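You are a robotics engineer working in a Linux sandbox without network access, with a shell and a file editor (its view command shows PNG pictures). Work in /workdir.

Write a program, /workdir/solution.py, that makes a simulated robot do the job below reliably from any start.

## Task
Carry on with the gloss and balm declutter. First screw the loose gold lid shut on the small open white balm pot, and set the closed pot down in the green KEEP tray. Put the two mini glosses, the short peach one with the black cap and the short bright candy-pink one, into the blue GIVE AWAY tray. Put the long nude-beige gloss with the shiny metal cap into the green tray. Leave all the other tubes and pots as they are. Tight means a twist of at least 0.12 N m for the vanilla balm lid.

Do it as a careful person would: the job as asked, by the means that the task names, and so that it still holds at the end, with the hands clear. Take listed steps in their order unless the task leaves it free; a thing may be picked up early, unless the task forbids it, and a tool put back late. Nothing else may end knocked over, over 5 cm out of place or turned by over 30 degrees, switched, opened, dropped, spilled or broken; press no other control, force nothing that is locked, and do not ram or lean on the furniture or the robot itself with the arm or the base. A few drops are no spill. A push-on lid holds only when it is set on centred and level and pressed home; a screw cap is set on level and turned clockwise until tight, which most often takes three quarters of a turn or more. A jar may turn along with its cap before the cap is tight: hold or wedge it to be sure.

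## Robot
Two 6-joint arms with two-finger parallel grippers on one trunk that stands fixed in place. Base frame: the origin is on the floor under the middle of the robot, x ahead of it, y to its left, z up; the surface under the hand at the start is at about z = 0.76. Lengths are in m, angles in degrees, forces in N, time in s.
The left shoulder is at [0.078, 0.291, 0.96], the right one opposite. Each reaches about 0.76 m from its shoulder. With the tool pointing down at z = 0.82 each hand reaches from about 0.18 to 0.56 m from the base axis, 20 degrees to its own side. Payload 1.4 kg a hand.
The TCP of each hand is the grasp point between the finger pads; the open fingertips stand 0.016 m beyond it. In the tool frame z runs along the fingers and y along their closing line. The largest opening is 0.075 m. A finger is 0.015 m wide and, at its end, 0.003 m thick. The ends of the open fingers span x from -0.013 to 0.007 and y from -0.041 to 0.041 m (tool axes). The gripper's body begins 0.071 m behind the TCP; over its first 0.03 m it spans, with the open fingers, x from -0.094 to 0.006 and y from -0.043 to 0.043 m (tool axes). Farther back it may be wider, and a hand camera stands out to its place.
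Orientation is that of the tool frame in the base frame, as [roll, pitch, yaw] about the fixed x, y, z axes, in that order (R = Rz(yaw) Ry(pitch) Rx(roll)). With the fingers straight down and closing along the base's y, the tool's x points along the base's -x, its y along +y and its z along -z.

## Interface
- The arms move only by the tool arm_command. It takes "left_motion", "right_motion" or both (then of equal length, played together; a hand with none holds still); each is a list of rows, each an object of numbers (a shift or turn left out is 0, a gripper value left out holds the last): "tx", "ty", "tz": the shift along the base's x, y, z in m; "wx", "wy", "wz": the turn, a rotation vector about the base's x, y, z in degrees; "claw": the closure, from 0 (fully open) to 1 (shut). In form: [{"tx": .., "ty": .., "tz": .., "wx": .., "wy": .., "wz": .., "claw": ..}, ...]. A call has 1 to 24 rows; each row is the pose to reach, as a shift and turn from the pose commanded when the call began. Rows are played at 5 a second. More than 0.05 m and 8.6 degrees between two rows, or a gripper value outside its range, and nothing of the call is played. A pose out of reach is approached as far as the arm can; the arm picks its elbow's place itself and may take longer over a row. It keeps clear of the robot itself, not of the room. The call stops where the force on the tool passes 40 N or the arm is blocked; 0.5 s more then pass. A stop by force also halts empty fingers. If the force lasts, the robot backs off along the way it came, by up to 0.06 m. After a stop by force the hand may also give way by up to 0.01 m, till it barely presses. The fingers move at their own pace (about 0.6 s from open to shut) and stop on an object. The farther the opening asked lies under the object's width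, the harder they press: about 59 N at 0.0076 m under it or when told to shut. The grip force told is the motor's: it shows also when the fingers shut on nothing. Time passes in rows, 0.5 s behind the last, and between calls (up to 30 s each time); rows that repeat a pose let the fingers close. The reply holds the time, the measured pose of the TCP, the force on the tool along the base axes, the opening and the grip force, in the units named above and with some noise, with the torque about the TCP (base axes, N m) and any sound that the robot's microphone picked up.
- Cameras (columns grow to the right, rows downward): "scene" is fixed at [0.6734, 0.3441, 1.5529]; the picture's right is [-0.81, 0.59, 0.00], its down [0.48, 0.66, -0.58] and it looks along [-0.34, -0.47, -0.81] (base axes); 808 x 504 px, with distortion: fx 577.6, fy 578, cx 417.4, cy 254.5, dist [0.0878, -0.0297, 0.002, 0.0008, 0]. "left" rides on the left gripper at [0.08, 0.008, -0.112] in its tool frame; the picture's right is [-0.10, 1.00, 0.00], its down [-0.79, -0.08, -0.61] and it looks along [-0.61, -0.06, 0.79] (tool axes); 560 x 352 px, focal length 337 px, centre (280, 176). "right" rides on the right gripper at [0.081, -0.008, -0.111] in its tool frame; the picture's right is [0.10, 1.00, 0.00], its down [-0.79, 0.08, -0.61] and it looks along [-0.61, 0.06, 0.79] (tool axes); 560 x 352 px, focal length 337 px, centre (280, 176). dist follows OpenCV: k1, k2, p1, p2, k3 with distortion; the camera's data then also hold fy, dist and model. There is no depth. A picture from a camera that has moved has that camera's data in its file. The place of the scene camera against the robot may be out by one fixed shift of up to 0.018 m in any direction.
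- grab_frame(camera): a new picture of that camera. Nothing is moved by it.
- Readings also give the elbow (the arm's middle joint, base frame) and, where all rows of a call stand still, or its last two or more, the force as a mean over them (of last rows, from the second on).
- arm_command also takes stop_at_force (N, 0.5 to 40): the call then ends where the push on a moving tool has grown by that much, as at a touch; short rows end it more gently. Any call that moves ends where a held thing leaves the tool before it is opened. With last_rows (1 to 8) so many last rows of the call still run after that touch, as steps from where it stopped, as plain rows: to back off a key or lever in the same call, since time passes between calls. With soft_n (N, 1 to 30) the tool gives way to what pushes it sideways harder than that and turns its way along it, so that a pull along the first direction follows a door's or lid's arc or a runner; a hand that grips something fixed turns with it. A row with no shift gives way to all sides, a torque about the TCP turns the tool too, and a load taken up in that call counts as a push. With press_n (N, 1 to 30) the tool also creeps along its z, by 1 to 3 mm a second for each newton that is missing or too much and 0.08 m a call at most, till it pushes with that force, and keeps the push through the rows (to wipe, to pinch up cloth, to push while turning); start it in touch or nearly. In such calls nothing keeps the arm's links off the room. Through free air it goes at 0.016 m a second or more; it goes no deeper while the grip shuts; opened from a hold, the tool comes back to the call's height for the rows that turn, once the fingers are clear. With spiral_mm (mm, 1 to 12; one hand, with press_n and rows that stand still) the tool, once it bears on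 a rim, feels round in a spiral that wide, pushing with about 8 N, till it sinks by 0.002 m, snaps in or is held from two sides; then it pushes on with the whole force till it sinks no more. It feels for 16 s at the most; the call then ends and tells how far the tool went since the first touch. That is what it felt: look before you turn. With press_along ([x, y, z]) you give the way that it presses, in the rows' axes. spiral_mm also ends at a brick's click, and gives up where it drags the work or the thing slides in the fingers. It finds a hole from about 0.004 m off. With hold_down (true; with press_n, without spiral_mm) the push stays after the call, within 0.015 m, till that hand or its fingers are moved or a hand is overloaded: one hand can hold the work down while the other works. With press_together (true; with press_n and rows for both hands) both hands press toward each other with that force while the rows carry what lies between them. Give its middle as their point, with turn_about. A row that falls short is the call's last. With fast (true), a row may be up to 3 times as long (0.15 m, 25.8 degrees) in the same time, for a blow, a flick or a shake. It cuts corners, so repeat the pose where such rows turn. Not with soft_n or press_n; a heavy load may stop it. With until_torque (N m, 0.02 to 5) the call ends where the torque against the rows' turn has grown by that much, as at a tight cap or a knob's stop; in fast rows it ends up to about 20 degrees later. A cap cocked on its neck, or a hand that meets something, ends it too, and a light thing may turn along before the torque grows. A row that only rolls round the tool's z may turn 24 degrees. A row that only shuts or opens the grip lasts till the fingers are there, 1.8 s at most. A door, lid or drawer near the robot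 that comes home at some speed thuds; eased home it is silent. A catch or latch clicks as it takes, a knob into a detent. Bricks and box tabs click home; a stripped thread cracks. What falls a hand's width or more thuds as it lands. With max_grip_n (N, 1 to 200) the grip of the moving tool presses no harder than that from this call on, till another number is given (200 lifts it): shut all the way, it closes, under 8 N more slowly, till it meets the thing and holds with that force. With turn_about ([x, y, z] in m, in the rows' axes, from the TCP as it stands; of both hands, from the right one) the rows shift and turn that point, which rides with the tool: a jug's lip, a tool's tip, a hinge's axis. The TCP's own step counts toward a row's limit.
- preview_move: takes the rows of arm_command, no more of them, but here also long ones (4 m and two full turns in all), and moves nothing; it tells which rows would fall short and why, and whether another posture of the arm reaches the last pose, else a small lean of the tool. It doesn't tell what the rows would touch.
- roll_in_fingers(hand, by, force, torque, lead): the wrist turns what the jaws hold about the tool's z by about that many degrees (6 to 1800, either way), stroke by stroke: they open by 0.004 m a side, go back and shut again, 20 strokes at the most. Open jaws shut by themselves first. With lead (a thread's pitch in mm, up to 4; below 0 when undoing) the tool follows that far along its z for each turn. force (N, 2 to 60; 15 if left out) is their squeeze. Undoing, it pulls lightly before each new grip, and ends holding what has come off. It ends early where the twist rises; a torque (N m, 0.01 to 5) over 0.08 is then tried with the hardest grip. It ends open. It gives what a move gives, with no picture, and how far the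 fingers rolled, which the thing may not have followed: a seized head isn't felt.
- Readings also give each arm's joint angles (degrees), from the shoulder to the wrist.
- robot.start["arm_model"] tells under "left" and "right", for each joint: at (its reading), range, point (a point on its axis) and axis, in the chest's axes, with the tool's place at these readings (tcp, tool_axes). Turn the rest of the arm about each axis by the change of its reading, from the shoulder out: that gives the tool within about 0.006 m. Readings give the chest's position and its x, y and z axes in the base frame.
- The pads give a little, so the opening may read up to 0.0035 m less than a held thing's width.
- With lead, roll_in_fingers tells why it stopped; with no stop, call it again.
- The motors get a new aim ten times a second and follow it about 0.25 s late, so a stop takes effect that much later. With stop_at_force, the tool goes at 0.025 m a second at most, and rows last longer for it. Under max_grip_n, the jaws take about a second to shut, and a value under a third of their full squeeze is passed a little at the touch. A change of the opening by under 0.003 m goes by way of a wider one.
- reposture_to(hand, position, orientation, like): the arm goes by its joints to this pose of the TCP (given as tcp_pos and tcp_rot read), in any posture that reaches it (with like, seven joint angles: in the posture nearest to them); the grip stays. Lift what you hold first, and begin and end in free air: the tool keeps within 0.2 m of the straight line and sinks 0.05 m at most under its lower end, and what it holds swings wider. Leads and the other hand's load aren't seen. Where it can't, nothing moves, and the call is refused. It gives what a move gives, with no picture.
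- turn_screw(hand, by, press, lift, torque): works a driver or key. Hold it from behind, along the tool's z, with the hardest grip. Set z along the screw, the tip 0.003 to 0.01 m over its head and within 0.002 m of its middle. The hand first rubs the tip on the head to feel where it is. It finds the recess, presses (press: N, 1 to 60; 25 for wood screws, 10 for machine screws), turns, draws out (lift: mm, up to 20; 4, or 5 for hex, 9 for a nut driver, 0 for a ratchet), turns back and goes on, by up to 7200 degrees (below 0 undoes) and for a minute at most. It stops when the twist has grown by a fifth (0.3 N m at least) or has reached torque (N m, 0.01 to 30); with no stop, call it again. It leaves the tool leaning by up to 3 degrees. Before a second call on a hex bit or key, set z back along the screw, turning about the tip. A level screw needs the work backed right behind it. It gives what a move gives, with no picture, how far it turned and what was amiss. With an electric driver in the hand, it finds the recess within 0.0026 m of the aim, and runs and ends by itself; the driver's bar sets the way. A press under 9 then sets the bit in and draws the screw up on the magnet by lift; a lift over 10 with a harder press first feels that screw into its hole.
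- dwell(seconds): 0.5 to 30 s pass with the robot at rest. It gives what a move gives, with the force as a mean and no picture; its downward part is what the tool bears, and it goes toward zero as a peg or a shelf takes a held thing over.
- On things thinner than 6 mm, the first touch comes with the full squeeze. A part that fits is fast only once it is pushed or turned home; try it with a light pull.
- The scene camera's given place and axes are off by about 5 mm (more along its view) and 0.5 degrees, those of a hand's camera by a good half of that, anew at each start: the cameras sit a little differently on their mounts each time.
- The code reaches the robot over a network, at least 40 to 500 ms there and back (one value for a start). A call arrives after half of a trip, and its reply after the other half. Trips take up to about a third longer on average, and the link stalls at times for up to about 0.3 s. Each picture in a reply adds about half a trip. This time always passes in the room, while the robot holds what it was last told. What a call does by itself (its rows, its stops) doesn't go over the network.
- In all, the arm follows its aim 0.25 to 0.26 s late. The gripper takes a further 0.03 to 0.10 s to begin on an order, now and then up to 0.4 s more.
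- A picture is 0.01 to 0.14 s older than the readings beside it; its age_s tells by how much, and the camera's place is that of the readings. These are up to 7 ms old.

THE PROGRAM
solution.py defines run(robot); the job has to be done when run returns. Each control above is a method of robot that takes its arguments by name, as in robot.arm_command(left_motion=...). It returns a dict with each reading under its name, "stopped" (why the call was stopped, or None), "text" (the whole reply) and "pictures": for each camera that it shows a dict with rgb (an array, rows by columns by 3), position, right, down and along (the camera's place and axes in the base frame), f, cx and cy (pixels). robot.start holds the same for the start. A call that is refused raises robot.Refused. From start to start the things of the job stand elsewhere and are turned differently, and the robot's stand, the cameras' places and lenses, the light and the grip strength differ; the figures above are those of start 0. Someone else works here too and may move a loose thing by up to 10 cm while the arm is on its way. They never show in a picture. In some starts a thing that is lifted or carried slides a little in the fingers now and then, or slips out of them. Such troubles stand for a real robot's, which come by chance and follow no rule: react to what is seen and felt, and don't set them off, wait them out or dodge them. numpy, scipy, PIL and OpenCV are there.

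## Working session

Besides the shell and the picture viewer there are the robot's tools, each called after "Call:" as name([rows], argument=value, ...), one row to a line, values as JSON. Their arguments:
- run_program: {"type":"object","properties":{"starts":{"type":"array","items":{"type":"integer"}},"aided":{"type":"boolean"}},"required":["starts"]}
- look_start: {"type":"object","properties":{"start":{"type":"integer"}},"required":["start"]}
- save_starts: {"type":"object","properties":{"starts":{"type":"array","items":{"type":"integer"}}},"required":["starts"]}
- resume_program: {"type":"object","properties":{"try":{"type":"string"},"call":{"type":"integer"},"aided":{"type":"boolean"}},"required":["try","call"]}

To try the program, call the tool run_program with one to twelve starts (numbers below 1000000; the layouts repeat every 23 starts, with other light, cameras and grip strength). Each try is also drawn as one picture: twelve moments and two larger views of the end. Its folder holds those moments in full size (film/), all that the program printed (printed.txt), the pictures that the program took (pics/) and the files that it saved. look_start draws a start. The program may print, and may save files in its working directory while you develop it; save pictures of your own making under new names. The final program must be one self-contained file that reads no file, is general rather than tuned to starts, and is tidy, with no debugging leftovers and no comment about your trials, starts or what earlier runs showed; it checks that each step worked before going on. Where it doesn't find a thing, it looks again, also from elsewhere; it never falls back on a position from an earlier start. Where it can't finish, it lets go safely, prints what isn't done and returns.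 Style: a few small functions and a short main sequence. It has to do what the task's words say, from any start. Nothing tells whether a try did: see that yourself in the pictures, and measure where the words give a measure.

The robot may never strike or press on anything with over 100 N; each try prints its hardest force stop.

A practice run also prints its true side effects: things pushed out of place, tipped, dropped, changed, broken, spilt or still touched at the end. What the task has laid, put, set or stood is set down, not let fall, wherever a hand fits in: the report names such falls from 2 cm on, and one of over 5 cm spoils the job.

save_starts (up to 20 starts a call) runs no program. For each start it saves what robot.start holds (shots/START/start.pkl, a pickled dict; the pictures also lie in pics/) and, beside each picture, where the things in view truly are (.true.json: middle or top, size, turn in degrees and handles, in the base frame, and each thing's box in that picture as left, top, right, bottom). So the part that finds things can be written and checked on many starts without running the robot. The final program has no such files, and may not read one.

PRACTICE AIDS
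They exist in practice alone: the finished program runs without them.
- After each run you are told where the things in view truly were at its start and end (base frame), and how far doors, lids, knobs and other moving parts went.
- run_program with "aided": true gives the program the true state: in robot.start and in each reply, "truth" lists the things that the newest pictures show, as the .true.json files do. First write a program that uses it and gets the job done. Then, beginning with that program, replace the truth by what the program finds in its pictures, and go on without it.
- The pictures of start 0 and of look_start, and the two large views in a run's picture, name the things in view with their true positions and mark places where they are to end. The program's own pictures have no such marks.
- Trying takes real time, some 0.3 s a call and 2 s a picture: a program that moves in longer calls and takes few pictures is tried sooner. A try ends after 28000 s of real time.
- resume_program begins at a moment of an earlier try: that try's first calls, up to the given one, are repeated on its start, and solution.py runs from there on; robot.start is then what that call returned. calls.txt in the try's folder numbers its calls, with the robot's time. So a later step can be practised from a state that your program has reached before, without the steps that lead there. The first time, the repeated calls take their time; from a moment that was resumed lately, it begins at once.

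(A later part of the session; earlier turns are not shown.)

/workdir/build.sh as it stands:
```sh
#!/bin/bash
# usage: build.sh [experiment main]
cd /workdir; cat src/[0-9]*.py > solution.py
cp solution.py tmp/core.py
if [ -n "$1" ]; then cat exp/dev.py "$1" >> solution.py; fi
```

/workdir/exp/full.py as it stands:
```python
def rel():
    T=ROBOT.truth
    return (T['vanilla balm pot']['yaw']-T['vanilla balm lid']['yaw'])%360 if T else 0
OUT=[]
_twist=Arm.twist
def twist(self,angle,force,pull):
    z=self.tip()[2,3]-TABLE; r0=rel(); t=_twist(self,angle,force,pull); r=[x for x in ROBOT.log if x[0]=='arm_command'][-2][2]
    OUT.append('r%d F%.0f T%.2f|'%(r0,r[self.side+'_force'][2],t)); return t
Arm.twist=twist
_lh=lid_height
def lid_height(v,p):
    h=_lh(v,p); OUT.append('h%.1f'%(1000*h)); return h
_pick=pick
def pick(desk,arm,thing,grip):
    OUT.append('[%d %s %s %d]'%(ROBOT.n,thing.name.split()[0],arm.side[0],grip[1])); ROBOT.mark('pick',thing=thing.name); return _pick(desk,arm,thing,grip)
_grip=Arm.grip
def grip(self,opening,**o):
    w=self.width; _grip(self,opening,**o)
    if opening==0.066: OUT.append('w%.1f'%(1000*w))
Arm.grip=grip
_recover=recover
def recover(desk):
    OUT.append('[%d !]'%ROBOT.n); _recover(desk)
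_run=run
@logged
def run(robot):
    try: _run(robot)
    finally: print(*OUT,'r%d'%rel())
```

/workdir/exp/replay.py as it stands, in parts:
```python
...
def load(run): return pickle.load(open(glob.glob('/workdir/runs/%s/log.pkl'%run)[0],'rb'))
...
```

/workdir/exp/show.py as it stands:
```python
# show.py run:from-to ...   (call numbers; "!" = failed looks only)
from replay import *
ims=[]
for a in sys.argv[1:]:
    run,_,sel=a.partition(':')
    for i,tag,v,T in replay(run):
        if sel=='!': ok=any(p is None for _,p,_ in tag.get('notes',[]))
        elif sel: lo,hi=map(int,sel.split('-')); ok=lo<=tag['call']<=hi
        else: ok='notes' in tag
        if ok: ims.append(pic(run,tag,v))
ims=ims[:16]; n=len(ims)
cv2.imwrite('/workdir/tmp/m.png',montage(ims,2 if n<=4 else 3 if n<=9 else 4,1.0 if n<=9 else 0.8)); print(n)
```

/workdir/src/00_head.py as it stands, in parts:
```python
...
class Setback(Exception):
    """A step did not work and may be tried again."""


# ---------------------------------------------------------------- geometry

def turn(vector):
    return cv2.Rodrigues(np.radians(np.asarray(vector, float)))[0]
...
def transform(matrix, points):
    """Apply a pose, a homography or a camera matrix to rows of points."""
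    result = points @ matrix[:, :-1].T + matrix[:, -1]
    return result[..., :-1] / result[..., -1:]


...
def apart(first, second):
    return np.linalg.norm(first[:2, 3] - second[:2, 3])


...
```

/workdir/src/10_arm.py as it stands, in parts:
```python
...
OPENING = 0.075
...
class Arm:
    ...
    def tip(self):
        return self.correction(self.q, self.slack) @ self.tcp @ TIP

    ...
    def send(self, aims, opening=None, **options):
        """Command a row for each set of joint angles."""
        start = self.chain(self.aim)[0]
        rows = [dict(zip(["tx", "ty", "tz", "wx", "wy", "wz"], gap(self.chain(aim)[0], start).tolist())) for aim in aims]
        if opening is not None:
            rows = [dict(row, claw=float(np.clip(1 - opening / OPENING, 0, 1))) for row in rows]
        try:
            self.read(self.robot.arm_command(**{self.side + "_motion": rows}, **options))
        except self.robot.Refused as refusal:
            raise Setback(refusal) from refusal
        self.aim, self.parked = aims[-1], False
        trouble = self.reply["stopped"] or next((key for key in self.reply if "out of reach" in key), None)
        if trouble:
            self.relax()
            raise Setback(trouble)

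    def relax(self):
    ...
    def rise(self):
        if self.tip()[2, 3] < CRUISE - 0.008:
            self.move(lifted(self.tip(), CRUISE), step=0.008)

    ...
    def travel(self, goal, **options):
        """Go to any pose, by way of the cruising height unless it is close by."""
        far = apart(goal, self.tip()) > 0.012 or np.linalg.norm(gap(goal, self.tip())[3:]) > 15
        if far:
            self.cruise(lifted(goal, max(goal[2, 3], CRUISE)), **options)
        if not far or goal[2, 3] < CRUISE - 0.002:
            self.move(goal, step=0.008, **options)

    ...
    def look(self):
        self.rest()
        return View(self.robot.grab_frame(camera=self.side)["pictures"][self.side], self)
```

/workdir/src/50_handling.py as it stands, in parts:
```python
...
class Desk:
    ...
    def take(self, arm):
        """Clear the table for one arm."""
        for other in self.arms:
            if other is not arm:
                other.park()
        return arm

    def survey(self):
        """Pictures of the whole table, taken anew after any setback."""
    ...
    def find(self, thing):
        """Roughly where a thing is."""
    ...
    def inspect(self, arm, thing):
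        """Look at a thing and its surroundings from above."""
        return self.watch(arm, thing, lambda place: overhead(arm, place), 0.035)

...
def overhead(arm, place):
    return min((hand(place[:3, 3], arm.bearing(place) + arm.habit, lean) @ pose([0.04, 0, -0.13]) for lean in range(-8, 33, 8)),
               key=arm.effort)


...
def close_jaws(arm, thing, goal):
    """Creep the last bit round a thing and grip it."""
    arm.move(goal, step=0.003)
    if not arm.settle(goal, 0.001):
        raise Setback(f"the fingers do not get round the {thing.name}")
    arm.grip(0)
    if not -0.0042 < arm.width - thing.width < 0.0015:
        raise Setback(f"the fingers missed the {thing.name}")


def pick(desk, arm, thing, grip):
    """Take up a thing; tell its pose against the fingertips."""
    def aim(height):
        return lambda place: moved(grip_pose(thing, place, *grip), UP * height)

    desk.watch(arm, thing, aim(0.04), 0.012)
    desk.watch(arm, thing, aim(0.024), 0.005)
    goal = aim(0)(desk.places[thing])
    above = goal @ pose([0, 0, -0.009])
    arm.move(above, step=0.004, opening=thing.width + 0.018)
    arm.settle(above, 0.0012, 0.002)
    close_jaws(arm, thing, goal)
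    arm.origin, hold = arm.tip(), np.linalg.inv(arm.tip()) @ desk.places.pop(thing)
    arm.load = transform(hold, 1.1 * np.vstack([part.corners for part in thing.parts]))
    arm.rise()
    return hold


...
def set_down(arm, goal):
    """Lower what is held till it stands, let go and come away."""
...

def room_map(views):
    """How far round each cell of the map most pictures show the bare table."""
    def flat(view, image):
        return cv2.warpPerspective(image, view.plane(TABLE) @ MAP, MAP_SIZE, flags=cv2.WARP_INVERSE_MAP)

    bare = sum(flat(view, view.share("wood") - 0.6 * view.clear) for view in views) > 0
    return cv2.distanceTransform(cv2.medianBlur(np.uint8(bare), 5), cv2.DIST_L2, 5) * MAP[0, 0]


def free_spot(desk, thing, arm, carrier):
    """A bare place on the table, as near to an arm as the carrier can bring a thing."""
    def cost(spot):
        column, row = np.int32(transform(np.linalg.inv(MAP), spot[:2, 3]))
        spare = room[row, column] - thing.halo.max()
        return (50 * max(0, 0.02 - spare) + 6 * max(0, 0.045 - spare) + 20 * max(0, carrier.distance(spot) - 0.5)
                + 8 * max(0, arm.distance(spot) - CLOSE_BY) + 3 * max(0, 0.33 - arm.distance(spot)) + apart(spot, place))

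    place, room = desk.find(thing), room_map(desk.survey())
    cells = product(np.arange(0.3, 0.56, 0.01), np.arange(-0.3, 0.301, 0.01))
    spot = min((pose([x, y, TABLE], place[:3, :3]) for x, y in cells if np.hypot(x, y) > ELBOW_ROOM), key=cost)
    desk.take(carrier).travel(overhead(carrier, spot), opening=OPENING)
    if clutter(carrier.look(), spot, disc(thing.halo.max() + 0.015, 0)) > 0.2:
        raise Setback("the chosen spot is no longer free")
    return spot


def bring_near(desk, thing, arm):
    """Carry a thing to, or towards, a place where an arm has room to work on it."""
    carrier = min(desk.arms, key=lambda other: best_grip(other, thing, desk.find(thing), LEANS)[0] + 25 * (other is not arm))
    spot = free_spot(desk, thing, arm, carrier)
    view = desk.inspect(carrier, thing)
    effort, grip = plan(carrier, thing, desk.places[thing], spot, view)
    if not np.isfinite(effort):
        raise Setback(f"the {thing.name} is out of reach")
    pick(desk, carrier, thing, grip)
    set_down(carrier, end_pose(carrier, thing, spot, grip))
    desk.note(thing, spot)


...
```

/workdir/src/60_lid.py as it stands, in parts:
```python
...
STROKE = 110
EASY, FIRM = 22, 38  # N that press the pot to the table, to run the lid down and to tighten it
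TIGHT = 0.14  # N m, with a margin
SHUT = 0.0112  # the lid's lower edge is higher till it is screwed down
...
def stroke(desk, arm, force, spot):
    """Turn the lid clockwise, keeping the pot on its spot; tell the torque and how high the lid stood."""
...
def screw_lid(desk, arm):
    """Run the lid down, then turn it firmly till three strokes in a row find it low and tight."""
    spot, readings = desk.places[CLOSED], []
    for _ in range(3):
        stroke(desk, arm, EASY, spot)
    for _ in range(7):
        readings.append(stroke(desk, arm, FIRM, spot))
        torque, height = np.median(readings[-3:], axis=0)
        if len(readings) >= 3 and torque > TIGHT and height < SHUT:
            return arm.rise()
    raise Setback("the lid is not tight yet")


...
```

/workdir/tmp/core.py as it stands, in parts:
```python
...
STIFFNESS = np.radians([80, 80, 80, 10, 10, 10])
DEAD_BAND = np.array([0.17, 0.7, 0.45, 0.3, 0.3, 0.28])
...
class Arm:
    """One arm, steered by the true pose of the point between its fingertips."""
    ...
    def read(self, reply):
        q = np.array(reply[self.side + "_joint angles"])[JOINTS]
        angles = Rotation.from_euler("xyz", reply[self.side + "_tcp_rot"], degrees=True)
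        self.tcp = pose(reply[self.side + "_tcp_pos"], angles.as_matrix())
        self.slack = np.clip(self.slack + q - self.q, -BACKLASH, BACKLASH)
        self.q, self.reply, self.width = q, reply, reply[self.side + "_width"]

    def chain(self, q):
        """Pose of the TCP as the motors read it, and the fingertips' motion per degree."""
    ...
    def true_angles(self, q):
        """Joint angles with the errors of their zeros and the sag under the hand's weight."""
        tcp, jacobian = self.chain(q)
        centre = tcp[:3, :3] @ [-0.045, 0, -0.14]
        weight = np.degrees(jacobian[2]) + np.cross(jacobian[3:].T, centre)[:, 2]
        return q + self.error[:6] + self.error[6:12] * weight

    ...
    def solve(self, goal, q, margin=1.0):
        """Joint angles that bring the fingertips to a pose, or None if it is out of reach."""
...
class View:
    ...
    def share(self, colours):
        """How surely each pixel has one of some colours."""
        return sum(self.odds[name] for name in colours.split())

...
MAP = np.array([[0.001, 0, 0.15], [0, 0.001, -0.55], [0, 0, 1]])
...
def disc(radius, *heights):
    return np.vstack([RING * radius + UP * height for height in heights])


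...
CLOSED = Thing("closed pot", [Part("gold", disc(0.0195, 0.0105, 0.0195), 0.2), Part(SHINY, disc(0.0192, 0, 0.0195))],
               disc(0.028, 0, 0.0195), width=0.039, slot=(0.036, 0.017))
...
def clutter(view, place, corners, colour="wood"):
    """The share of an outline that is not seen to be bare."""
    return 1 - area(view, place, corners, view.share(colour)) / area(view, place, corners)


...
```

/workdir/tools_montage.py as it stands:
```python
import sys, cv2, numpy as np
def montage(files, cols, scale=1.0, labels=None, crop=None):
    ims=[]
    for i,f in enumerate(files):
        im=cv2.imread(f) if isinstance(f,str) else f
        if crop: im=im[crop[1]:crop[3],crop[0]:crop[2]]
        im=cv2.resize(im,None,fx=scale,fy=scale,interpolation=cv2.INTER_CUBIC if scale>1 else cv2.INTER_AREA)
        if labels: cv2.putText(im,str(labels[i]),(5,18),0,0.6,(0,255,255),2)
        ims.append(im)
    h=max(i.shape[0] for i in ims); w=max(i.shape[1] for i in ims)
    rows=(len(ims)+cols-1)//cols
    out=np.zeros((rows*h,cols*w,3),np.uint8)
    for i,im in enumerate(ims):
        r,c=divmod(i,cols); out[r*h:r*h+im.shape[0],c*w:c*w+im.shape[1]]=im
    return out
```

View /workdir/tmp/m.png

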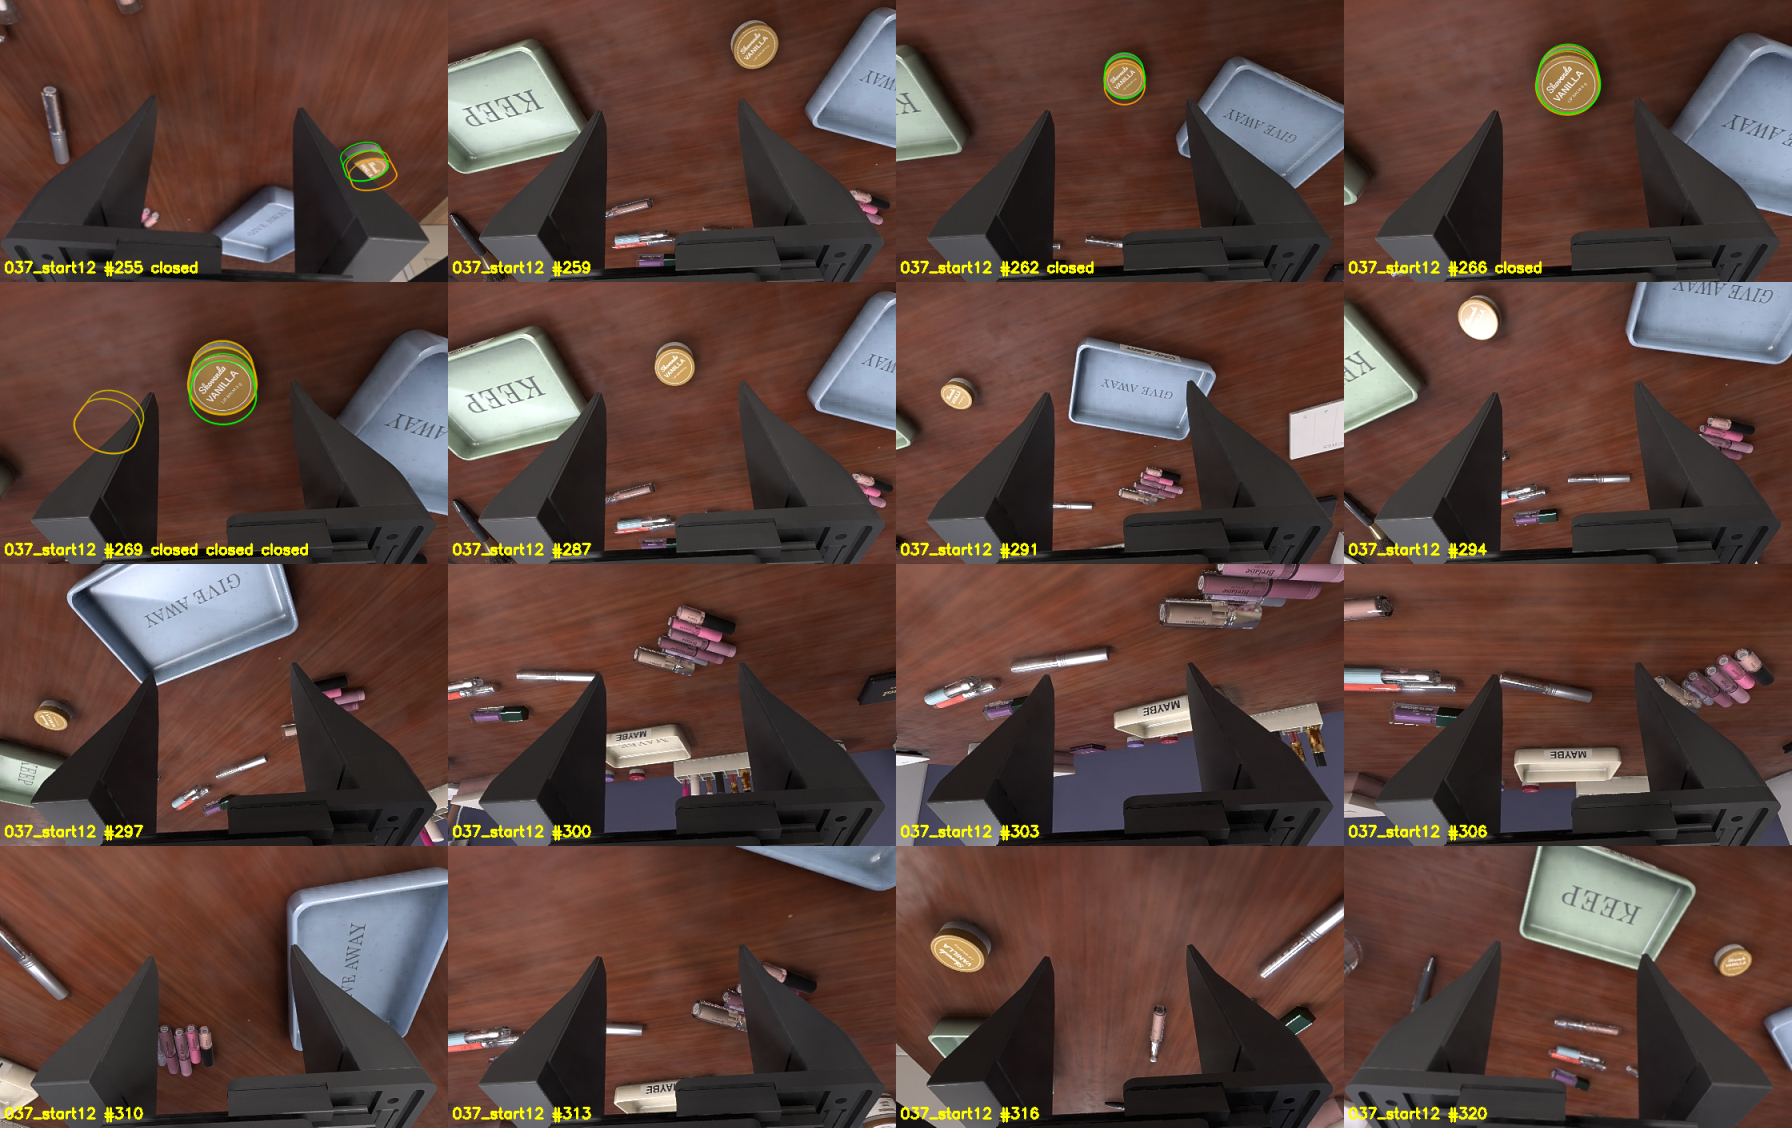

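```bash
cd /workdir/exp; cat > frow.py <<'EOF'
from replay import *
for run in sys.argv[1:]:
    log=load(run)
    class R: start=log[0][2]
    arms={s:Arm(R,s) for s in ('left','right')}
    for n,kw,r in log:
        if n=='mark:calib': arms[kw['side']].error=kw['error']
    c=0; a=None; prev=None
    for n,kw,r in log:
        if not n.startswith(('mark','start')): c+=1
        if n=='arm_command':
            a=arms['left' if 'left_motion' in kw else 'right']; rows=kw[a.side+'_motion']
            if len(rows)==23 and a.reply[a.side+'_force'][2]>26:
                q0=a.q.copy(); f0=a.reply[a.side+'_force'][2]
                J=a.chain(a.true_angles(q0))[1]; Jr=J.copy(); Jr[:3]=np.degrees(J[:3])
                lead=[np.linalg.solve(Jr.T,-STIFFNESS*DEAD_BAND*np.eye(6)[j])[2] for j in range(6)]
                a.read(r); print(run,c,'F0 %.0f F1'%f0,r[a.side+'_force'],'dq',(a.q-q0).round(1),'lead force',np.round(lead,1),'STOP' if r['stopped'] else '')
        if n in('arm_command','dwell','reposture_to') and a: a.read(r)
EOF
python frow.py 037_start12 037_start13 037_start14
```

```text
037_start12 183 F0 33 F1 [-1.6, -1.0, 36.4] dq [   6.3   -0.9    1.6   -2.1  -14.  -101.5] lead force [-0.   2.3  0.6 -0.2 -0.   0. ] 
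037_start12 195 F0 33 F1 [0.2, -0.1, 4.9] dq [  2.8  -0.8  -0.6  -2.1  -8.5 -56.5] lead force [ 0.   2.3  0.6 -0.2  0.   0. ] STOP
037_start12 432 F0 33 F1 [1.1, -2.9, 37.3] dq [   6.7   -1.9    3.1   -4.6  -14.6 -101.2] lead force [-0.   2.4  0.6 -0.2 -0.  -0. ] 
037_start12 443 F0 32 F1 [2.3, -2.9, 38.6] dq [   4.8   -2.1    3.6   -2.8  -14.3 -102.9] lead force [ 0.   2.4  0.6 -0.2  0.   0. ] 
037_start12 457 F0 33 F1 [0.0, -0.3, 36.6] dq [   5.8   -0.4    0.6   -1.8  -13.8 -102. ] lead force [-0.   2.4  0.6 -0.2  0.  -0. ] 
037_start13 186 F0 30 F1 [1.6, -1.8, 36.7] dq [ -6.6  -2.    3.9  -4.5  14.1 101.6] lead force [-0.   2.2  0.5 -0.2 -0.   0. ] 
037_start13 198 F0 29 F1 [-0.9, -1.2, 35.7] dq [ -4.9  -1.6   3.5  -2.8  14.1 103.1] lead force [-0.   2.2  0.5 -0.2 -0.   0. ] 
037_start13 213 F0 30 F1 [1.1, -0.5, 35.7] dq [ -5.9  -0.9   1.7  -3.8  13.8 102.4] lead force [ 0.   2.3  0.5 -0.2 -0.   0. ] 
037_start14 193 F0 31 F1 [2.1, 2.4, 35.8] dq [ -6.5  -1.1   2.1  -3.5  14.4 101.4] lead force [-0.   2.4  0.5 -0.2  0.  -0. ] 
037_start14 205 F0 31 F1 [0.1, -1.2, 37.4] dq [ -5.   -1.4   2.5  -1.5  13.7 102.5] lead force [ 0.   2.3  0.6 -0.2 -0.   0. ] 
037_start14 219 F0 31 F1 [-1.5, -0.5, 38.0] dq [ -5.8  -0.1   0.6  -1.4  13.1 102.1] lead force [-0.   2.4  0.6 -0.2 -0.   0. ] 
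```

```bash
cd /workdir; python - <<'EOF'
def edit(p,*pairs):
    p='/workdir/src/'+p; s=open(p).read()
    for a,b in pairs:
        assert s.count(a)==1,(p,a,s.count(a)); s=s.replace(a,b)
    open(p,'w').write(s)
edit('00_head.py',('''    """A step did not work and may be tried again."""
''','''    """A step did not work and may be tried again."""


class Overload(Setback):
    """The arm has stopped at its force limit."""
'''))
edit('10_arm.py',('''            raise Setback(trouble)
''','''            raise (Overload if "force" in trouble else Setback)(trouble)
'''))
edit('50_handling.py',
('''        raise Setback(f"the fingers missed the {thing.name}")
''','''        raise Setback(f"the fingers missed the {thing.name}")
    arm.origin = arm.tip()
'''),
('''    arm.origin, hold = arm.tip(), np.linalg.inv(arm.tip()) @ desk.places.pop(thing)
''','''    hold = np.linalg.inv(arm.tip()) @ desk.places.pop(thing)
'''),
('''def room_map(views):
    """How far round each cell of the map most pictures show the bare table."""
''','''def room_map(views, vacated):
    """How far round each cell of the map most pictures show the bare table, with one outline counting as bare."""
'''),
('''    bare = sum(flat(view, view.share("wood") - 0.6 * view.clear) for view in views) > 0
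    return cv2.distanceTransform(cv2.medianBlur(np.uint8(bare), 5), cv2.DIST_L2, 5) * MAP[0, 0]
''','''    bare = np.uint8(sum(flat(view, view.share("wood") - 0.6 * view.clear) for view in views) > 0)
    cv2.fillConvexPoly(bare, cv2.convexHull(np.int32(transform(np.linalg.inv(MAP), vacated[:, :2]))), 1)
    return cv2.distanceTransform(cv2.medianBlur(bare, 5), cv2.DIST_L2, 5) * MAP[0, 0]
'''),
('''    place, room = desk.find(thing), room_map(desk.survey())
''','''    place = desk.find(thing)
    room = room_map(desk.survey(), transform(place, thing.halo * 1.2))
'''),
('''    desk.take(carrier).travel(overhead(carrier, spot), opening=OPENING)
    if clutter(carrier.look(), spot, disc(thing.halo.max() + 0.015, 0)) > 0.2:
        raise Setback("the chosen spot is no longer free")
''','''    if apart(spot, place) > 0.06:
        desk.take(carrier).travel(overhead(carrier, spot), opening=OPENING)
        if clutter(carrier.look(), spot, disc(thing.halo.max() + 0.015, 0)) > 0.2:
            raise Setback("the chosen spot is no longer free")
'''),
('''    view = desk.inspect(carrier, thing)
    effort, grip''','''    view = desk.inspect(carrier, thing)
    if apart(spot, desk.places[thing]) < 0.015:
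        return
    effort, grip'''))
edit('60_lid.py',("EASY, FIRM = 22, 38","EASY, FIRM = 22, 37"),
('''    spot, readings = desk.places[CLOSED], []
''','''    spot, force, readings = desk.places[CLOSED], FIRM, [(0, SHUT)] * 3
'''),
('''    for _ in range(7):
        readings.append(stroke(desk, arm, FIRM, spot))
        torque, height = np.median(readings[-3:], axis=0)
        if len(readings) >= 3 and torque > TIGHT and height < SHUT:
            return arm.rise()
''','''    for _ in range(8):
        try:
            readings.append(stroke(desk, arm, force, spot))
        except Overload:
            set_down(arm, arm.origin)
            force -= 1
        if len(readings) >= 3 and (np.median(readings[-3:], axis=0) * [1, -1] > [TIGHT, -SHUT]).all():
            return arm.rise()
'''))
edit('60_lid.py',('''FIRM, [(0, SHUT)] * 3''','''FIRM, []'''),
('''            force -= 1
        if len(readings) >= 3 and (np.median(readings[-3:], axis=0) * [1, -1] > [TIGHT, -SHUT]).all():
''','''            force -= 1
            continue
        torque, height = np.median(readings[-3:], axis=0)
        if len(readings) >= 3 and torque > TIGHT and height < SHUT:
'''))
EOF
./build.sh exp/full.py; cat exp/rooms.py
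```

```text
from replay import *
tiles=[]
for run in sys.argv[1:]:
    R=[x for x in replay(run) if x[2].arm]; views=[v for i,tag,v,T in R][:18]; T=R[17][3]
    room=room_map(views)
    class D:
        def find(s,t): return pose([*T['vanilla balm pot']['centre'][:2],TABLE])
        def survey(s): return s.views
        def take(s,a): return s
        def travel(s,*a,**k): pass
    d=D(); d.views=views; L,Rt=sorted({v.arm for v in views},key=lambda a:a.side)
    car=Rt if Rt.distance(d.find(0))<0.54 else min((L,Rt),key=lambda a:a.distance(d.find(0)))
    core.clutter=lambda *a:0; car.look=lambda:0
    spot=free_spot(d,POT,Rt,car)
    im=np.median([cv2.warpPerspective(bgr(v),v.plane(TABLE)@MAP,MAP_SIZE,flags=cv2.WARP_INVERSE_MAP) for v in views[9:10]],0).astype(np.uint8)
    im=np.maximum(im,cv2.warpPerspective(bgr(views[0]),views[0].plane(TABLE)@MAP,MAP_SIZE,flags=cv2.WARP_INVERSE_MAP))
    im[room==0]=im[room==0]//2+[100,0,0]
    for p,c in((spot,(0,255,0)),(d.find(0),(0,0,255))): cv2.circle(im,tuple(map(int,transform(np.linalg.inv(MAP),p[:2,3]))),45,c,3)
    im=np.ascontiguousarray(im[:,:560].transpose(1,0,2)[::-1,::-1]); cv2.putText(im,'%s %s %.2f'%(run,car.side,Rt.distance(spot)),(5,40),0,1.3,(0,255,255),3)
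    tiles.append(cv2.resize(im,None,fx=0.45,fy=0.45,interpolation=cv2.INTER_AREA))
cv2.imwrite('/workdir/tmp/m.png',montage(tiles,3,1.0))
```

Call:
run_program(starts=[15,19,20,22,23,26], aided=true)

```text
start 15: the program ran to its end; ended at 482 s after 276 calls; force stops 0; side effects: none; picture: runs/038_start15/film.png
truly, at the start (base frame, m): vanilla balm pot middle [0.462, -0.005, 0.768], turned 102.0 degrees; keep tray top [0.361, -0.159, 0.764], turned -139.0 degrees; peach mini lip gloss middle [0.59, 0.113, 0.767], turned -39.0 degrees; give away tray middle [0.457, 0.135, 0.774], turned -89.0 degrees; pink mini lip gloss middle [0.601, 0.103, 0.766], turned -39.0 degrees; nude lip gloss middle [0.529, -0.215, 0.767], turned -174.0 degrees; keep tray middle [0.361, -0.159, 0.774], turned -139.0 degrees; vanilla balm lid middle [0.52, -0.09, 0.764], turned -90.0 degrees; nude lip gloss wand middle [0.531, -0.234, 0.767], turned -174.0 degrees; peach mini lip gloss wand middle [0.6, 0.125, 0.767], turned -39.0 degrees; dusty rose lip gloss middle [0.619, 0.103, 0.767], turned -40.0 degrees; pink mini lip gloss wand middle [0.609, 0.113, 0.766], turned -39.0 degrees; clear lip gloss middle [0.604, -0.202, 0.767], turned 176.0 degrees; plum lip gloss middle [0.627, 0.089, 0.767], turned -40.0 degrees; clear lip gloss wand middle [0.603, -0.221, 0.767], turned 176.0 degrees; pearl lip oil middle [0.636, 0.058, 0.769], turned -40.0 degrees
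truly, at the end (base frame, m): vanilla balm pot middle [0.349, -0.014, 0.768], turned 111.0 degrees; keep tray top [0.361, -0.159, 0.764], turned -139.0 degrees; peach mini lip gloss middle [0.434, 0.134, 0.771], turned 0.0 degrees; give away tray middle [0.457, 0.135, 0.774], turned -89.0 degrees; pink mini lip gloss middle [0.475, 0.116, 0.77], turned 3.0 degrees; nude lip gloss middle [0.386, -0.162, 0.771], turned 132.0 degrees; keep tray middle [0.361, -0.159, 0.774], turned -139.0 degrees; nude lip gloss wand middle [0.372, -0.175, 0.771], turned 132.0 degrees; peach mini lip gloss wand middle [0.433, 0.15, 0.771], turned 0.0 degrees; vanilla balm lid middle [0.379, -0.119, 0.768], turned -85.0 degrees; glass of water middle [0.5, -0.6, 0.806], turned -90.0 degrees; swatch tile middle [0.58, 0.405, 0.763], turned -87.0 degrees; pink mini lip gloss wand middle [0.475, 0.129, 0.77], turned 3.0 degrees; makeup brush middle [0.56, -0.49, 0.776], turned -10.0 degrees; clear lip gloss wand middle [0.603, -0.221, 0.767], turned 176.0 degrees
Not done: the lid is not tight on the balm pot.
[65 open r 12] [116 closed r 12] [154 peach l 28] [191 pink l 32] [231 nude r 0] r196

start 19: the program ran to its end; ended at 545 s after 272 calls; force stops 0; side effects: none; picture: runs/038_start19/film.png
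truly, at the start (base frame, m): vanilla balm pot middle [0.464, 0.043, 0.768], turned -170.0 degrees; keep tray top [0.357, -0.171, 0.764], turned -44.0 degrees; peach mini lip gloss middle [0.59, 0.163, 0.767], turned -39.0 degrees; give away tray middle [0.432, 0.25, 0.774], turned 91.0 degrees; pink mini lip gloss middle [0.601, 0.154, 0.766], turned -39.0 degrees; nude lip gloss middle [0.529, -0.165, 0.767], turned -174.0 degrees; keep tray middle [0.357, -0.171, 0.774], turned -44.0 degrees; nude lip gloss wand middle [0.531, -0.184, 0.767], turned -174.0 degrees; vanilla balm lid middle [0.52, -0.04, 0.764], turned -90.0 degrees; clear lip gloss wand middle [0.603, -0.171, 0.767], turned 176.0 degrees; clear lip gloss middle [0.604, -0.152, 0.767], turned 176.0 degrees; coral lip gloss middle [0.617, -0.182, 0.767], turned -4.0 degrees; coral lip gloss wand middle [0.619, -0.163, 0.767], turned -4.0 degrees; slim cherry lipstick middle [0.62, -0.046, 0.766], turned -22.0 degrees; slim cherry lipstick cap middle [0.638, -0.001, 0.766], turned -22.0 degrees; orchid shimmer lip gloss middle [0.675, -0.171, 0.771], turned -14.0 degrees
truly, at the end (base frame, m): vanilla balm pot middle [0.349, -0.014, 0.768], turned 160.0 degrees; keep tray top [0.357, -0.171, 0.764], turned -44.0 degrees; peach mini lip gloss middle [0.415, 0.248, 0.771], turned 0.0 degrees; give away tray middle [0.432, 0.25, 0.774], turned 91.0 degrees; pink mini lip gloss middle [0.448, 0.23, 0.77], turned 2.0 degrees; nude lip gloss middle [0.354, -0.141, 0.771], turned -134.0 degrees; keep tray middle [0.357, -0.171, 0.774], turned -44.0 degrees; peach mini lip gloss wand middle [0.415, 0.264, 0.771], turned 0.0 degrees; pink mini lip gloss wand middle [0.448, 0.242, 0.77], turned 2.0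 degrees; vanilla balm lid middle [0.324, -0.157, 0.768], turned -91.0 degrees; nude lip gloss wand middle [0.368, -0.154, 0.771], turned -134.0 degrees; swatch tile middle [0.58, 0.455, 0.763], turned -87.0 degrees; makeup brush middle [0.56, -0.44, 0.776], turned -10.0 degrees
Not done: the lid is not tight on the balm pot.
[65 open l 8] [114 closed r 16] [150 peach l 24] [188 pink l 28] [230 nude r 0] r251

start 20: the program ran to its end; ended at 704 s after 371 calls; force stops 0; side effects: none; picture: runs/038_start20/film.png
truly, at the start (base frame, m): vanilla balm pot middle [0.49, 0.046, 0.768], turned 35.0 degrees; keep tray top [0.366, -0.158, 0.764], turned -81.0 degrees; peach mini lip gloss middle [0.59, 0.163, 0.767], turned -39.0 degrees; give away tray middle [0.312, 0.115, 0.774], turned -59.0 degrees; pink mini lip gloss middle [0.601, 0.154, 0.766], turned -39.0 degrees; nude lip gloss middle [0.529, -0.165, 0.767], turned -174.0 degrees; keep tray middle [0.366, -0.158, 0.774], turned -81.0 degrees; nude lip gloss wand middle [0.531, -0.184, 0.767], turned -174.0 degrees; vanilla balm lid middle [0.52, -0.04, 0.764], turned -90.0 degrees; peach mini lip gloss wand middle [0.6, 0.175, 0.767], turned -39.0 degrees; dusty rose lip gloss middle [0.619, 0.153, 0.767], turned -40.0 degrees; pink mini lip gloss wand middle [0.609, 0.163, 0.766], turned -39.0 degrees; clear lip gloss wand middle [0.603, -0.171, 0.767], turned 176.0 degrees; clear lip gloss middle [0.604, -0.152, 0.767], turned 176.0 degrees; plum lip gloss middle [0.627, 0.139, 0.767], turned -40.0 degrees; pearl lip oil middle [0.636, 0.108, 0.769], turned -40.0 degrees
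truly, at the end (base frame, m): vanilla balm pot middle [0.34, -0.128, 0.772], turned 97.0 degrees; keep tray top [0.366, -0.158, 0.764], turned -81.0 degrees; peach mini lip gloss middle [0.333, 0.097, 0.771], turned 29.0 degrees; give away tray middle [0.312, 0.115, 0.774], turned -59.0 degrees; pink mini lip gloss middle [0.293, 0.107, 0.77], turned 32.0 degrees; nude lip gloss middle [0.386, -0.174, 0.771], turned 9.0 degrees; keep tray middle [0.366, -0.158, 0.774], turned -81.0 degrees; pink mini lip gloss wand middle [0.287, 0.117, 0.77], turned 32.0 degrees; glass of water middle [0.5, -0.55, 0.806], turned -90.0 degrees; peach mini lip gloss wand middle [0.325, 0.111, 0.771], turned 29.0 degrees; vanilla balm lid middle [0.34, -0.128, 0.779], turned -21.0 degrees; nude lip gloss wand middle [0.383, -0.155, 0.771], turned 9.0 degrees; makeup brush middle [0.56, -0.44, 0.776], turned -10.0 degrees; swatch tile middle [0.58, 0.455, 0.763], turned -87.0 degrees
[65 open r 24] [91 lid r 16] w37.7 w37.5 h11.6 r118 F21 T0.10| h10.8 r226 F22 T0.05| h9.9 r334 F21 T0.07| h9.0 r82 F36 T0.22| h8.8 r118 F37 T0.26| h9.0 r119 F36 T0.20| [214 closed r 0] [250 peach l 24] [281 pink l 28] [325 nude r 0] r118

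start 22: the program ran to its end; ended at 817 s after 373 calls; force stops 0; side effects: none; picture: runs/038_start22/film.png
truly, at the start (base frame, m): vanilla balm pot middle [0.395, -0.008, 0.768], turned 69.0 degrees; keep tray top [0.335, -0.191, 0.764], turned 28.0 degrees; peach mini lip gloss middle [0.54, 0.113, 0.767], turned -39.0 degrees; give away tray middle [0.377, 0.207, 0.774], turned -78.0 degrees; pink mini lip gloss middle [0.551, 0.103, 0.766], turned -39.0 degrees; nude lip gloss middle [0.479, -0.215, 0.767], turned -174.0 degrees; keep tray middle [0.335, -0.191, 0.774], turned 28.0 degrees; nude lip gloss wand middle [0.481, -0.234, 0.767], turned -174.0 degrees; vanilla balm lid middle [0.47, -0.09, 0.764], turned -90.0 degrees; clear lip gloss middle [0.554, -0.202, 0.767], turned 176.0 degrees; clear lip gloss wand middle [0.553, -0.221, 0.767], turned 176.0 degrees; coral lip gloss middle [0.567, -0.232, 0.767], turned -4.0 degrees; coral lip gloss wand middle [0.569, -0.214, 0.767], turned -4.0 degrees; slim cherry lipstick middle [0.57, -0.096, 0.766], turned -22.0 degrees; orchid shimmer lip gloss middle [0.625, -0.221, 0.771], turned -14.0 degrees; orchid shimmer lip gloss wand middle [0.629, -0.207, 0.771], turned -14.0 degrees
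truly, at the end (base frame, m): vanilla balm pot middle [0.356, -0.161, 0.772], turned 104.0 degrees; keep tray top [0.335, -0.191, 0.764], turned 28.0 degrees; peach mini lip gloss middle [0.354, 0.2, 0.771], turned 12.0 degrees; give away tray middle [0.377, 0.207, 0.774], turned -78.0 degrees; pink mini lip gloss middle [0.396, 0.189, 0.77], turned 13.0 degrees; nude lip gloss middle [0.357, -0.201, 0.771], turned 117.0 degrees; keep tray middle [0.335, -0.191, 0.774], turned 28.0 degrees; nude lip gloss wand middle [0.34, -0.21, 0.771], turned 117.0 degrees; peach mini lip gloss wand middle [0.351, 0.216, 0.771], turned 12.0 degrees; pink mini lip gloss wand middle [0.394, 0.201, 0.77], turned 13.0 degrees; vanilla balm lid middle [0.356, -0.161, 0.779], turned -102.0 degrees; glass of water middle [0.45, -0.6, 0.806], turned -90.0 degrees; swatch tile middle [0.53, 0.405, 0.763], turned -87.0 degrees; makeup brush middle [0.51, -0.49, 0.776], turned -10.0 degrees; clear lip gloss wand middle [0.553, -0.221, 0.767], turned 176.0 degrees; coral lip gloss middle [0.567, -0.232, 0.767], turned -4.0 degrees
[66 open r 0] [94 lid r 0] w37.4 w37.7 h11.8 r207 F22 T-0.05| h10.9 r315 F23 T0.06| h10.4 r61 F21 T0.05| h9.7 r169 F37 T0.22| h9.3 r206 F38 T0.18| h9.6 r206 F37 T0.21| [224 closed r 0] [261 peach l 20] [294 pink l 20] [330 nude r 0] r206

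start 23: the program ran to its end; ended at 700 s after 387 calls; force stops 0; side effects: none; picture: runs/038_start23/film.png
truly, at the start (base frame, m): vanilla balm pot middle [0.528, -0.017, 0.768], turned -124.0 degrees; keep tray top [0.367, -0.107, 0.764], turned -92.0 degrees; peach mini lip gloss middle [0.59, 0.113, 0.767], turned -39.0 degrees; give away tray middle [0.447, 0.139, 0.774], turned -150.0 degrees; pink mini lip gloss middle [0.601, 0.103, 0.766], turned -39.0 degrees; nude lip gloss middle [0.529, -0.215, 0.767], turned -174.0 degrees; keep tray middle [0.367, -0.107, 0.774], turned -92.0 degrees; vanilla balm lid middle [0.52, -0.09, 0.764], turned -90.0 degrees; nude lip gloss wand middle [0.531, -0.234, 0.767], turned -174.0 degrees; peach mini lip gloss wand middle [0.6, 0.125, 0.767], turned -39.0 degrees; clear lip gloss middle [0.604, -0.202, 0.767], turned 176.0 degrees; pink mini lip gloss wand middle [0.609, 0.113, 0.766], turned -39.0 degrees; dusty rose lip gloss middle [0.619, 0.103, 0.767], turned -40.0 degrees; clear lip gloss wand middle [0.603, -0.221, 0.767], turned 176.0 degrees; coral lip gloss wand middle [0.619, -0.214, 0.767], turned -4.0 degrees; plum lip gloss middle [0.627, 0.089, 0.767], turned -40.0 degrees
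truly, at the end (base frame, m): vanilla balm pot middle [0.348, -0.072, 0.772], turned -50.0 degrees; keep tray top [0.367, -0.107, 0.764], turned -92.0 degrees; peach mini lip gloss middle [0.435, 0.154, 0.771], turned -61.0 degrees; give away tray middle [0.447, 0.139, 0.774], turned -150.0 degrees; pink mini lip gloss middle [0.434, 0.117, 0.77], turned -58.0 degrees; nude lip gloss middle [0.387, -0.097, 0.771], turned 178.0 degrees; keep tray middle [0.367, -0.107, 0.774], turned -92.0 degrees; nude lip gloss wand middle [0.386, -0.116, 0.771], turned 178.0 degrees; glass of water middle [0.5, -0.6, 0.806], turned -90.0 degrees; peach mini lip gloss wand middle [0.449, 0.162, 0.771], turned -61.0 degrees; vanilla balm lid middle [0.348, -0.072, 0.779], turned -104.0 degrees; pink mini lip gloss wand middle [0.444, 0.124, 0.77], turned -58.0 degrees; makeup brush middle [0.56, -0.49, 0.776], turned -10.0 degrees; swatch tile middle [0.58, 0.405, 0.763], turned -87.0 degrees; clear lip gloss wand middle [0.603, -0.221, 0.767], turned 176.0 degrees; coral lip gloss middle [0.617, -0.232, 0.767], turned -4.0 degrees
[62 open r 20] [90 lid r 0] w37.0 w37.3 h12.4 r54 F20 T0.17| h11.4 r161 F22 T0.06| h10.5 r269 F20 T0.09| h9.7 r16 F36 T0.17| h9.4 r54 F36 T0.24| h9.5 r54 F36 T0.32| [221 closed r 0] [258 peach l 32] [295 pink l 32] [344 nude r 0] r54

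start 26: the program ran to its end; ended at 806 s after 457 calls; force stops 0; side effects: none; picture: runs/038_start26/film.png
truly, at the start (base frame, m): vanilla balm pot middle [0.459, -0.032, 0.768], turned 163.0 degrees; keep tray top [0.277, -0.16, 0.764], turned -73.0 degrees; peach mini lip gloss middle [0.59, 0.113, 0.767], turned -39.0 degrees; give away tray middle [0.341, 0.133, 0.774], turned -39.0 degrees; pink mini lip gloss middle [0.601, 0.103, 0.766], turned -39.0 degrees; nude lip gloss middle [0.529, -0.215, 0.767], turned -174.0 degrees; keep tray middle [0.277, -0.16, 0.774], turned -73.0 degrees; vanilla balm lid middle [0.52, -0.09, 0.764], turned -90.0 degrees; nude lip gloss wand middle [0.531, -0.234, 0.767], turned -174.0 degrees; clear lip gloss middle [0.604, -0.202, 0.767], turned 176.0 degrees; clear lip gloss wand middle [0.603, -0.221, 0.767], turned 176.0 degrees; coral lip gloss wand middle [0.619, -0.214, 0.767], turned -4.0 degrees; slim cherry lipstick middle [0.62, -0.096, 0.766], turned -22.0 degrees; coral lip gloss middle [0.617, -0.232, 0.767], turned -4.0 degrees; slim cherry lipstick cap middle [0.638, -0.051, 0.766], turned -22.0 degrees; peach mini lip gloss wand middle [0.6, 0.125, 0.767], turned -39.0 degrees
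truly, at the end (base frame, m): vanilla balm pot middle [0.249, -0.132, 0.772], turned -119.0 degrees; keep tray top [0.277, -0.16, 0.764], turned -73.0 degrees; peach mini lip gloss middle [0.371, 0.129, 0.771], turned 49.0 degrees; give away tray middle [0.341, 0.133, 0.774], turned -39.0 degrees; pink mini lip gloss middle [0.327, 0.116, 0.77], turned 52.0 degrees; nude lip gloss middle [0.29, -0.138, 0.771], turned -163.0 degrees; keep tray middle [0.277, -0.16, 0.774], turned -73.0 degrees; nude lip gloss wand middle [0.295, -0.156, 0.771], turned -163.0 degrees; vanilla balm lid middle [0.249, -0.132, 0.779], turned -89.0 degrees; peach mini lip gloss wand middle [0.359, 0.139, 0.771], turned 49.0 degrees; pink mini lip gloss wand middle [0.317, 0.124, 0.77], turned 52.0 degrees; glass of water middle [0.5, -0.6, 0.806], turned -90.0 degrees; swatch tile middle [0.58, 0.405, 0.763], turned -87.0 degrees; makeup brush middle [0.56, -0.49, 0.776], turned -10.0 degrees; clear lip gloss wand middle [0.603, -0.221, 0.767], turned 176.0 degrees; coral lip gloss middle [0.617, -0.232, 0.767], turned -4.0 degrees
Trying again: the peach mini gloss is not to be seen
[66 open r 8] [94 lid r 0] w37.4 w37.4 h11.6 r331 F22 T0.07| h10.8 r78 F22 T0.07| h10.1 r185 F22 T0.11| h9.5 r293 F35 T0.23| h8.9 r331 F35 T0.21| h9.1 r331 F36 T0.17| [229 closed r 0] [265 peach l 28] [304 !] [372 pink l 32] [412 nude r 0] r330
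```

```bash
cd /workdir/exp; python show.py 038_start26:280-304 038_start26:362-368
```

```text
6
```

View /workdir/tmp/m.png

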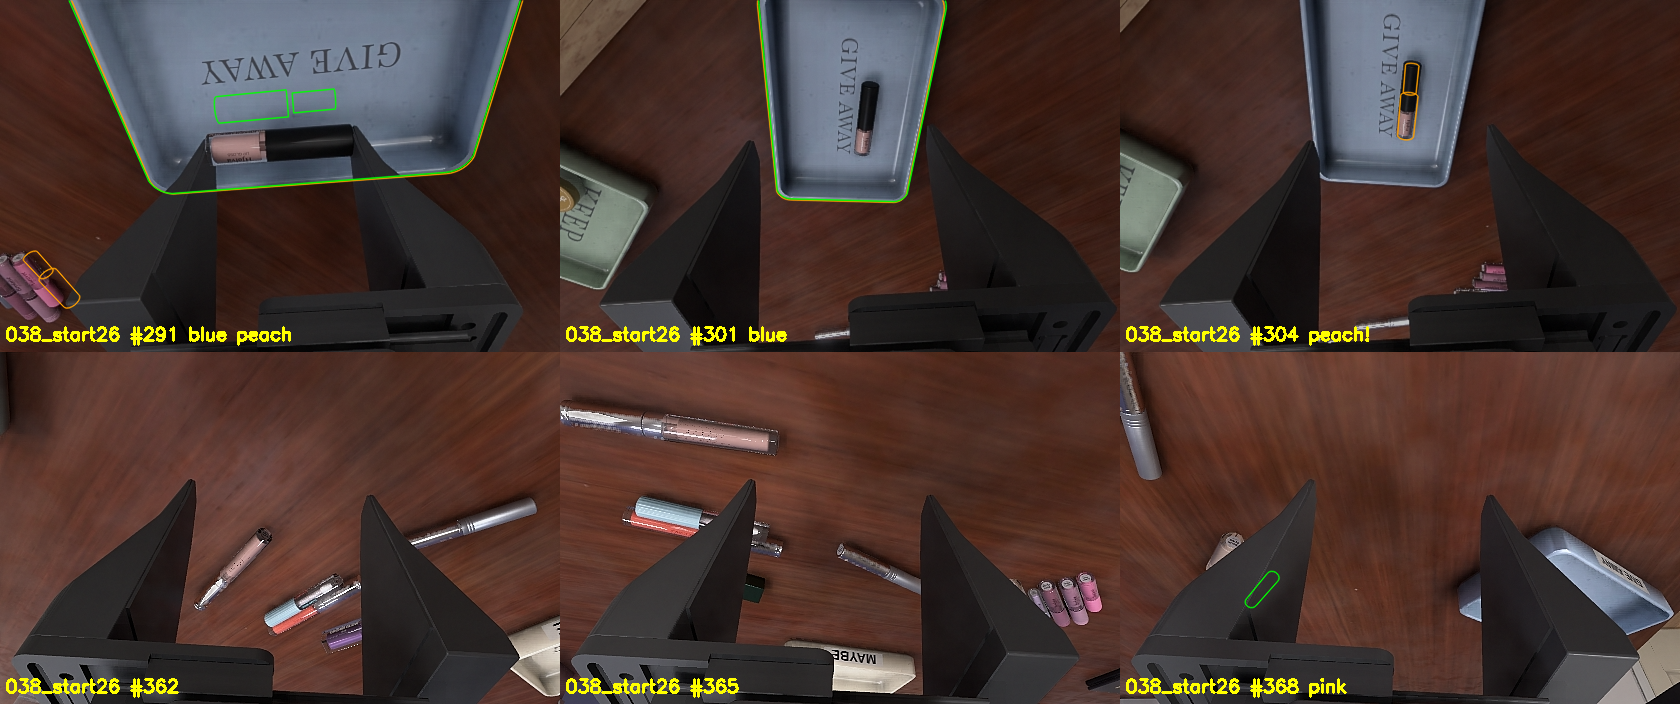

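```bash
cd /workdir/exp; cat intray.py; ls ../runs/*/log.pkl | wc -l;  ls ../runs/*/log.pkl | tr '\n' ' '
```

```text
from redetect import *
NAME={CLOSED:'vanilla balm lid',PEACH:'peach mini lip gloss',PINK:'pink mini lip gloss',NUDE:'nude lip gloss'}
import collections; C=collections.Counter()
for run in sorted(d for d in os.listdir('/workdir/runs') if d.startswith(tuple(sys.argv[1:]))):
    known={}
    for i,tag,v,T in replay(run):
        notes=tag.get('notes',[])
        if notes and notes[0][1] is not None and 'tray' in notes[0][0] and v.arm and v.load is None and 'load' in tag and notes[0][2] is not None:
            name,p,b=notes[0]; t=T['keep tray' if 'green' in name else 'give away tray']; tp=pose(t['centre'],turn(UP*t['yaw']))
            for th,tr in STOWING:
                if tr.name==name and NAME[th] in T:
                    true=lies_in(tp,pose(T[NAME[th]]['centre'])); d=detect([v],th,known.get(th.name),p)
                    C[th.name,bool(true),d is not None]+=1
                    if true!=(d is not None): print(run,tag['call'],th.name,true,None if d is None else np.array(margins(v,th,d)))
        for n,p,b in notes: known[n]=p
        for c in('odds','tones'): v.__dict__.pop(c,None)
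print(dict(C))
72
../runs/003_start0/log.pkl ../runs/004_start0/log.pkl ../runs/004_start10/log.pkl ../runs/005_start0/log.pkl ../runs/006_start13/log.pkl ../runs/006_start3/log.pkl ../runs/007_start13/log.pkl ../runs/008_start13/log.pkl ../runs/009_start3/log.pkl ../runs/010_start3/log.pkl ../runs/011_start3/log.pkl ../runs/012_start3/log.pkl ../runs/013_start3/log.pkl ../runs/014_start17/log.pkl ../runs/014_start18/log.pkl ../runs/014_start2/log.pkl ../runs/014_start5/log.pkl ../runs/014_start7/log.pkl ../runs/014_start9/log.pkl ../runs/015_start18/log.pkl ../runs/015_start7/log.pkl ../runs/016_start1/log.pkl ../runs/016_start11/log.pkl ../runs/016_start16/log.pkl ../runs/016_start25/log.pkl ../runs/016_start4/log.pkl ../runs/016_start41/log.pkl ../runs/016_start6/log.pkl ../runs/016_start8/log.pkl ../runs/017_start2/log.pkl ../runs/017_start4/log.pkl ../runs/018_start13/log.pkl ../runs/018_start16/log.pkl ../runs/018_start3/log.pkl ../runs/019_start13/log.pkl ../runs/019_start16/log.pkl ../runs/019_start3/log.pkl ../runs/019_start9/log.pkl ../runs/020_start13/log.pkl ../runs/020_start16/log.pkl ../runs/020_start3/log.pkl ../runs/021_start4/log.pkl ../runs/022_start13/log.pkl ../runs/022_start9/log.pkl ../runs/023_start13/log.pkl ../runs/023_start16/log.pkl ../runs/024_start13/log.pkl ../runs/024_start16/log.pkl ../runs/025_start13/log.pkl ../runs/027_start16/log.pkl ../runs/028_start1/log.pkl ../runs/028_start5/log.pkl ../runs/029_start10/log.pkl ../runs/029_start13/log.pkl ../runs/030_start13/log.pkl ../runs/030_start16/log.pkl ../runs/030_start5/log.pkl ../runs/031_start13/log.pkl ../runs/033_start13/log.pkl ../runs/035_start13/log.pkl ../runs/035_start5/log.pkl ../runs/035_start7/log.pkl ../runs/036_start7/log.pkl ../runs/037_start12/log.pkl ../runs/037_start13/log.pkl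 ../runs/037_start14/log.pkl ../runs/038_start15/log.pkl ../runs/038_start19/log.pkl ../runs/038_start20/log.pkl ../runs/038_start22/log.pkl ../runs/038_start23/log.pkl ../runs/038_start26/log.pkl 
```

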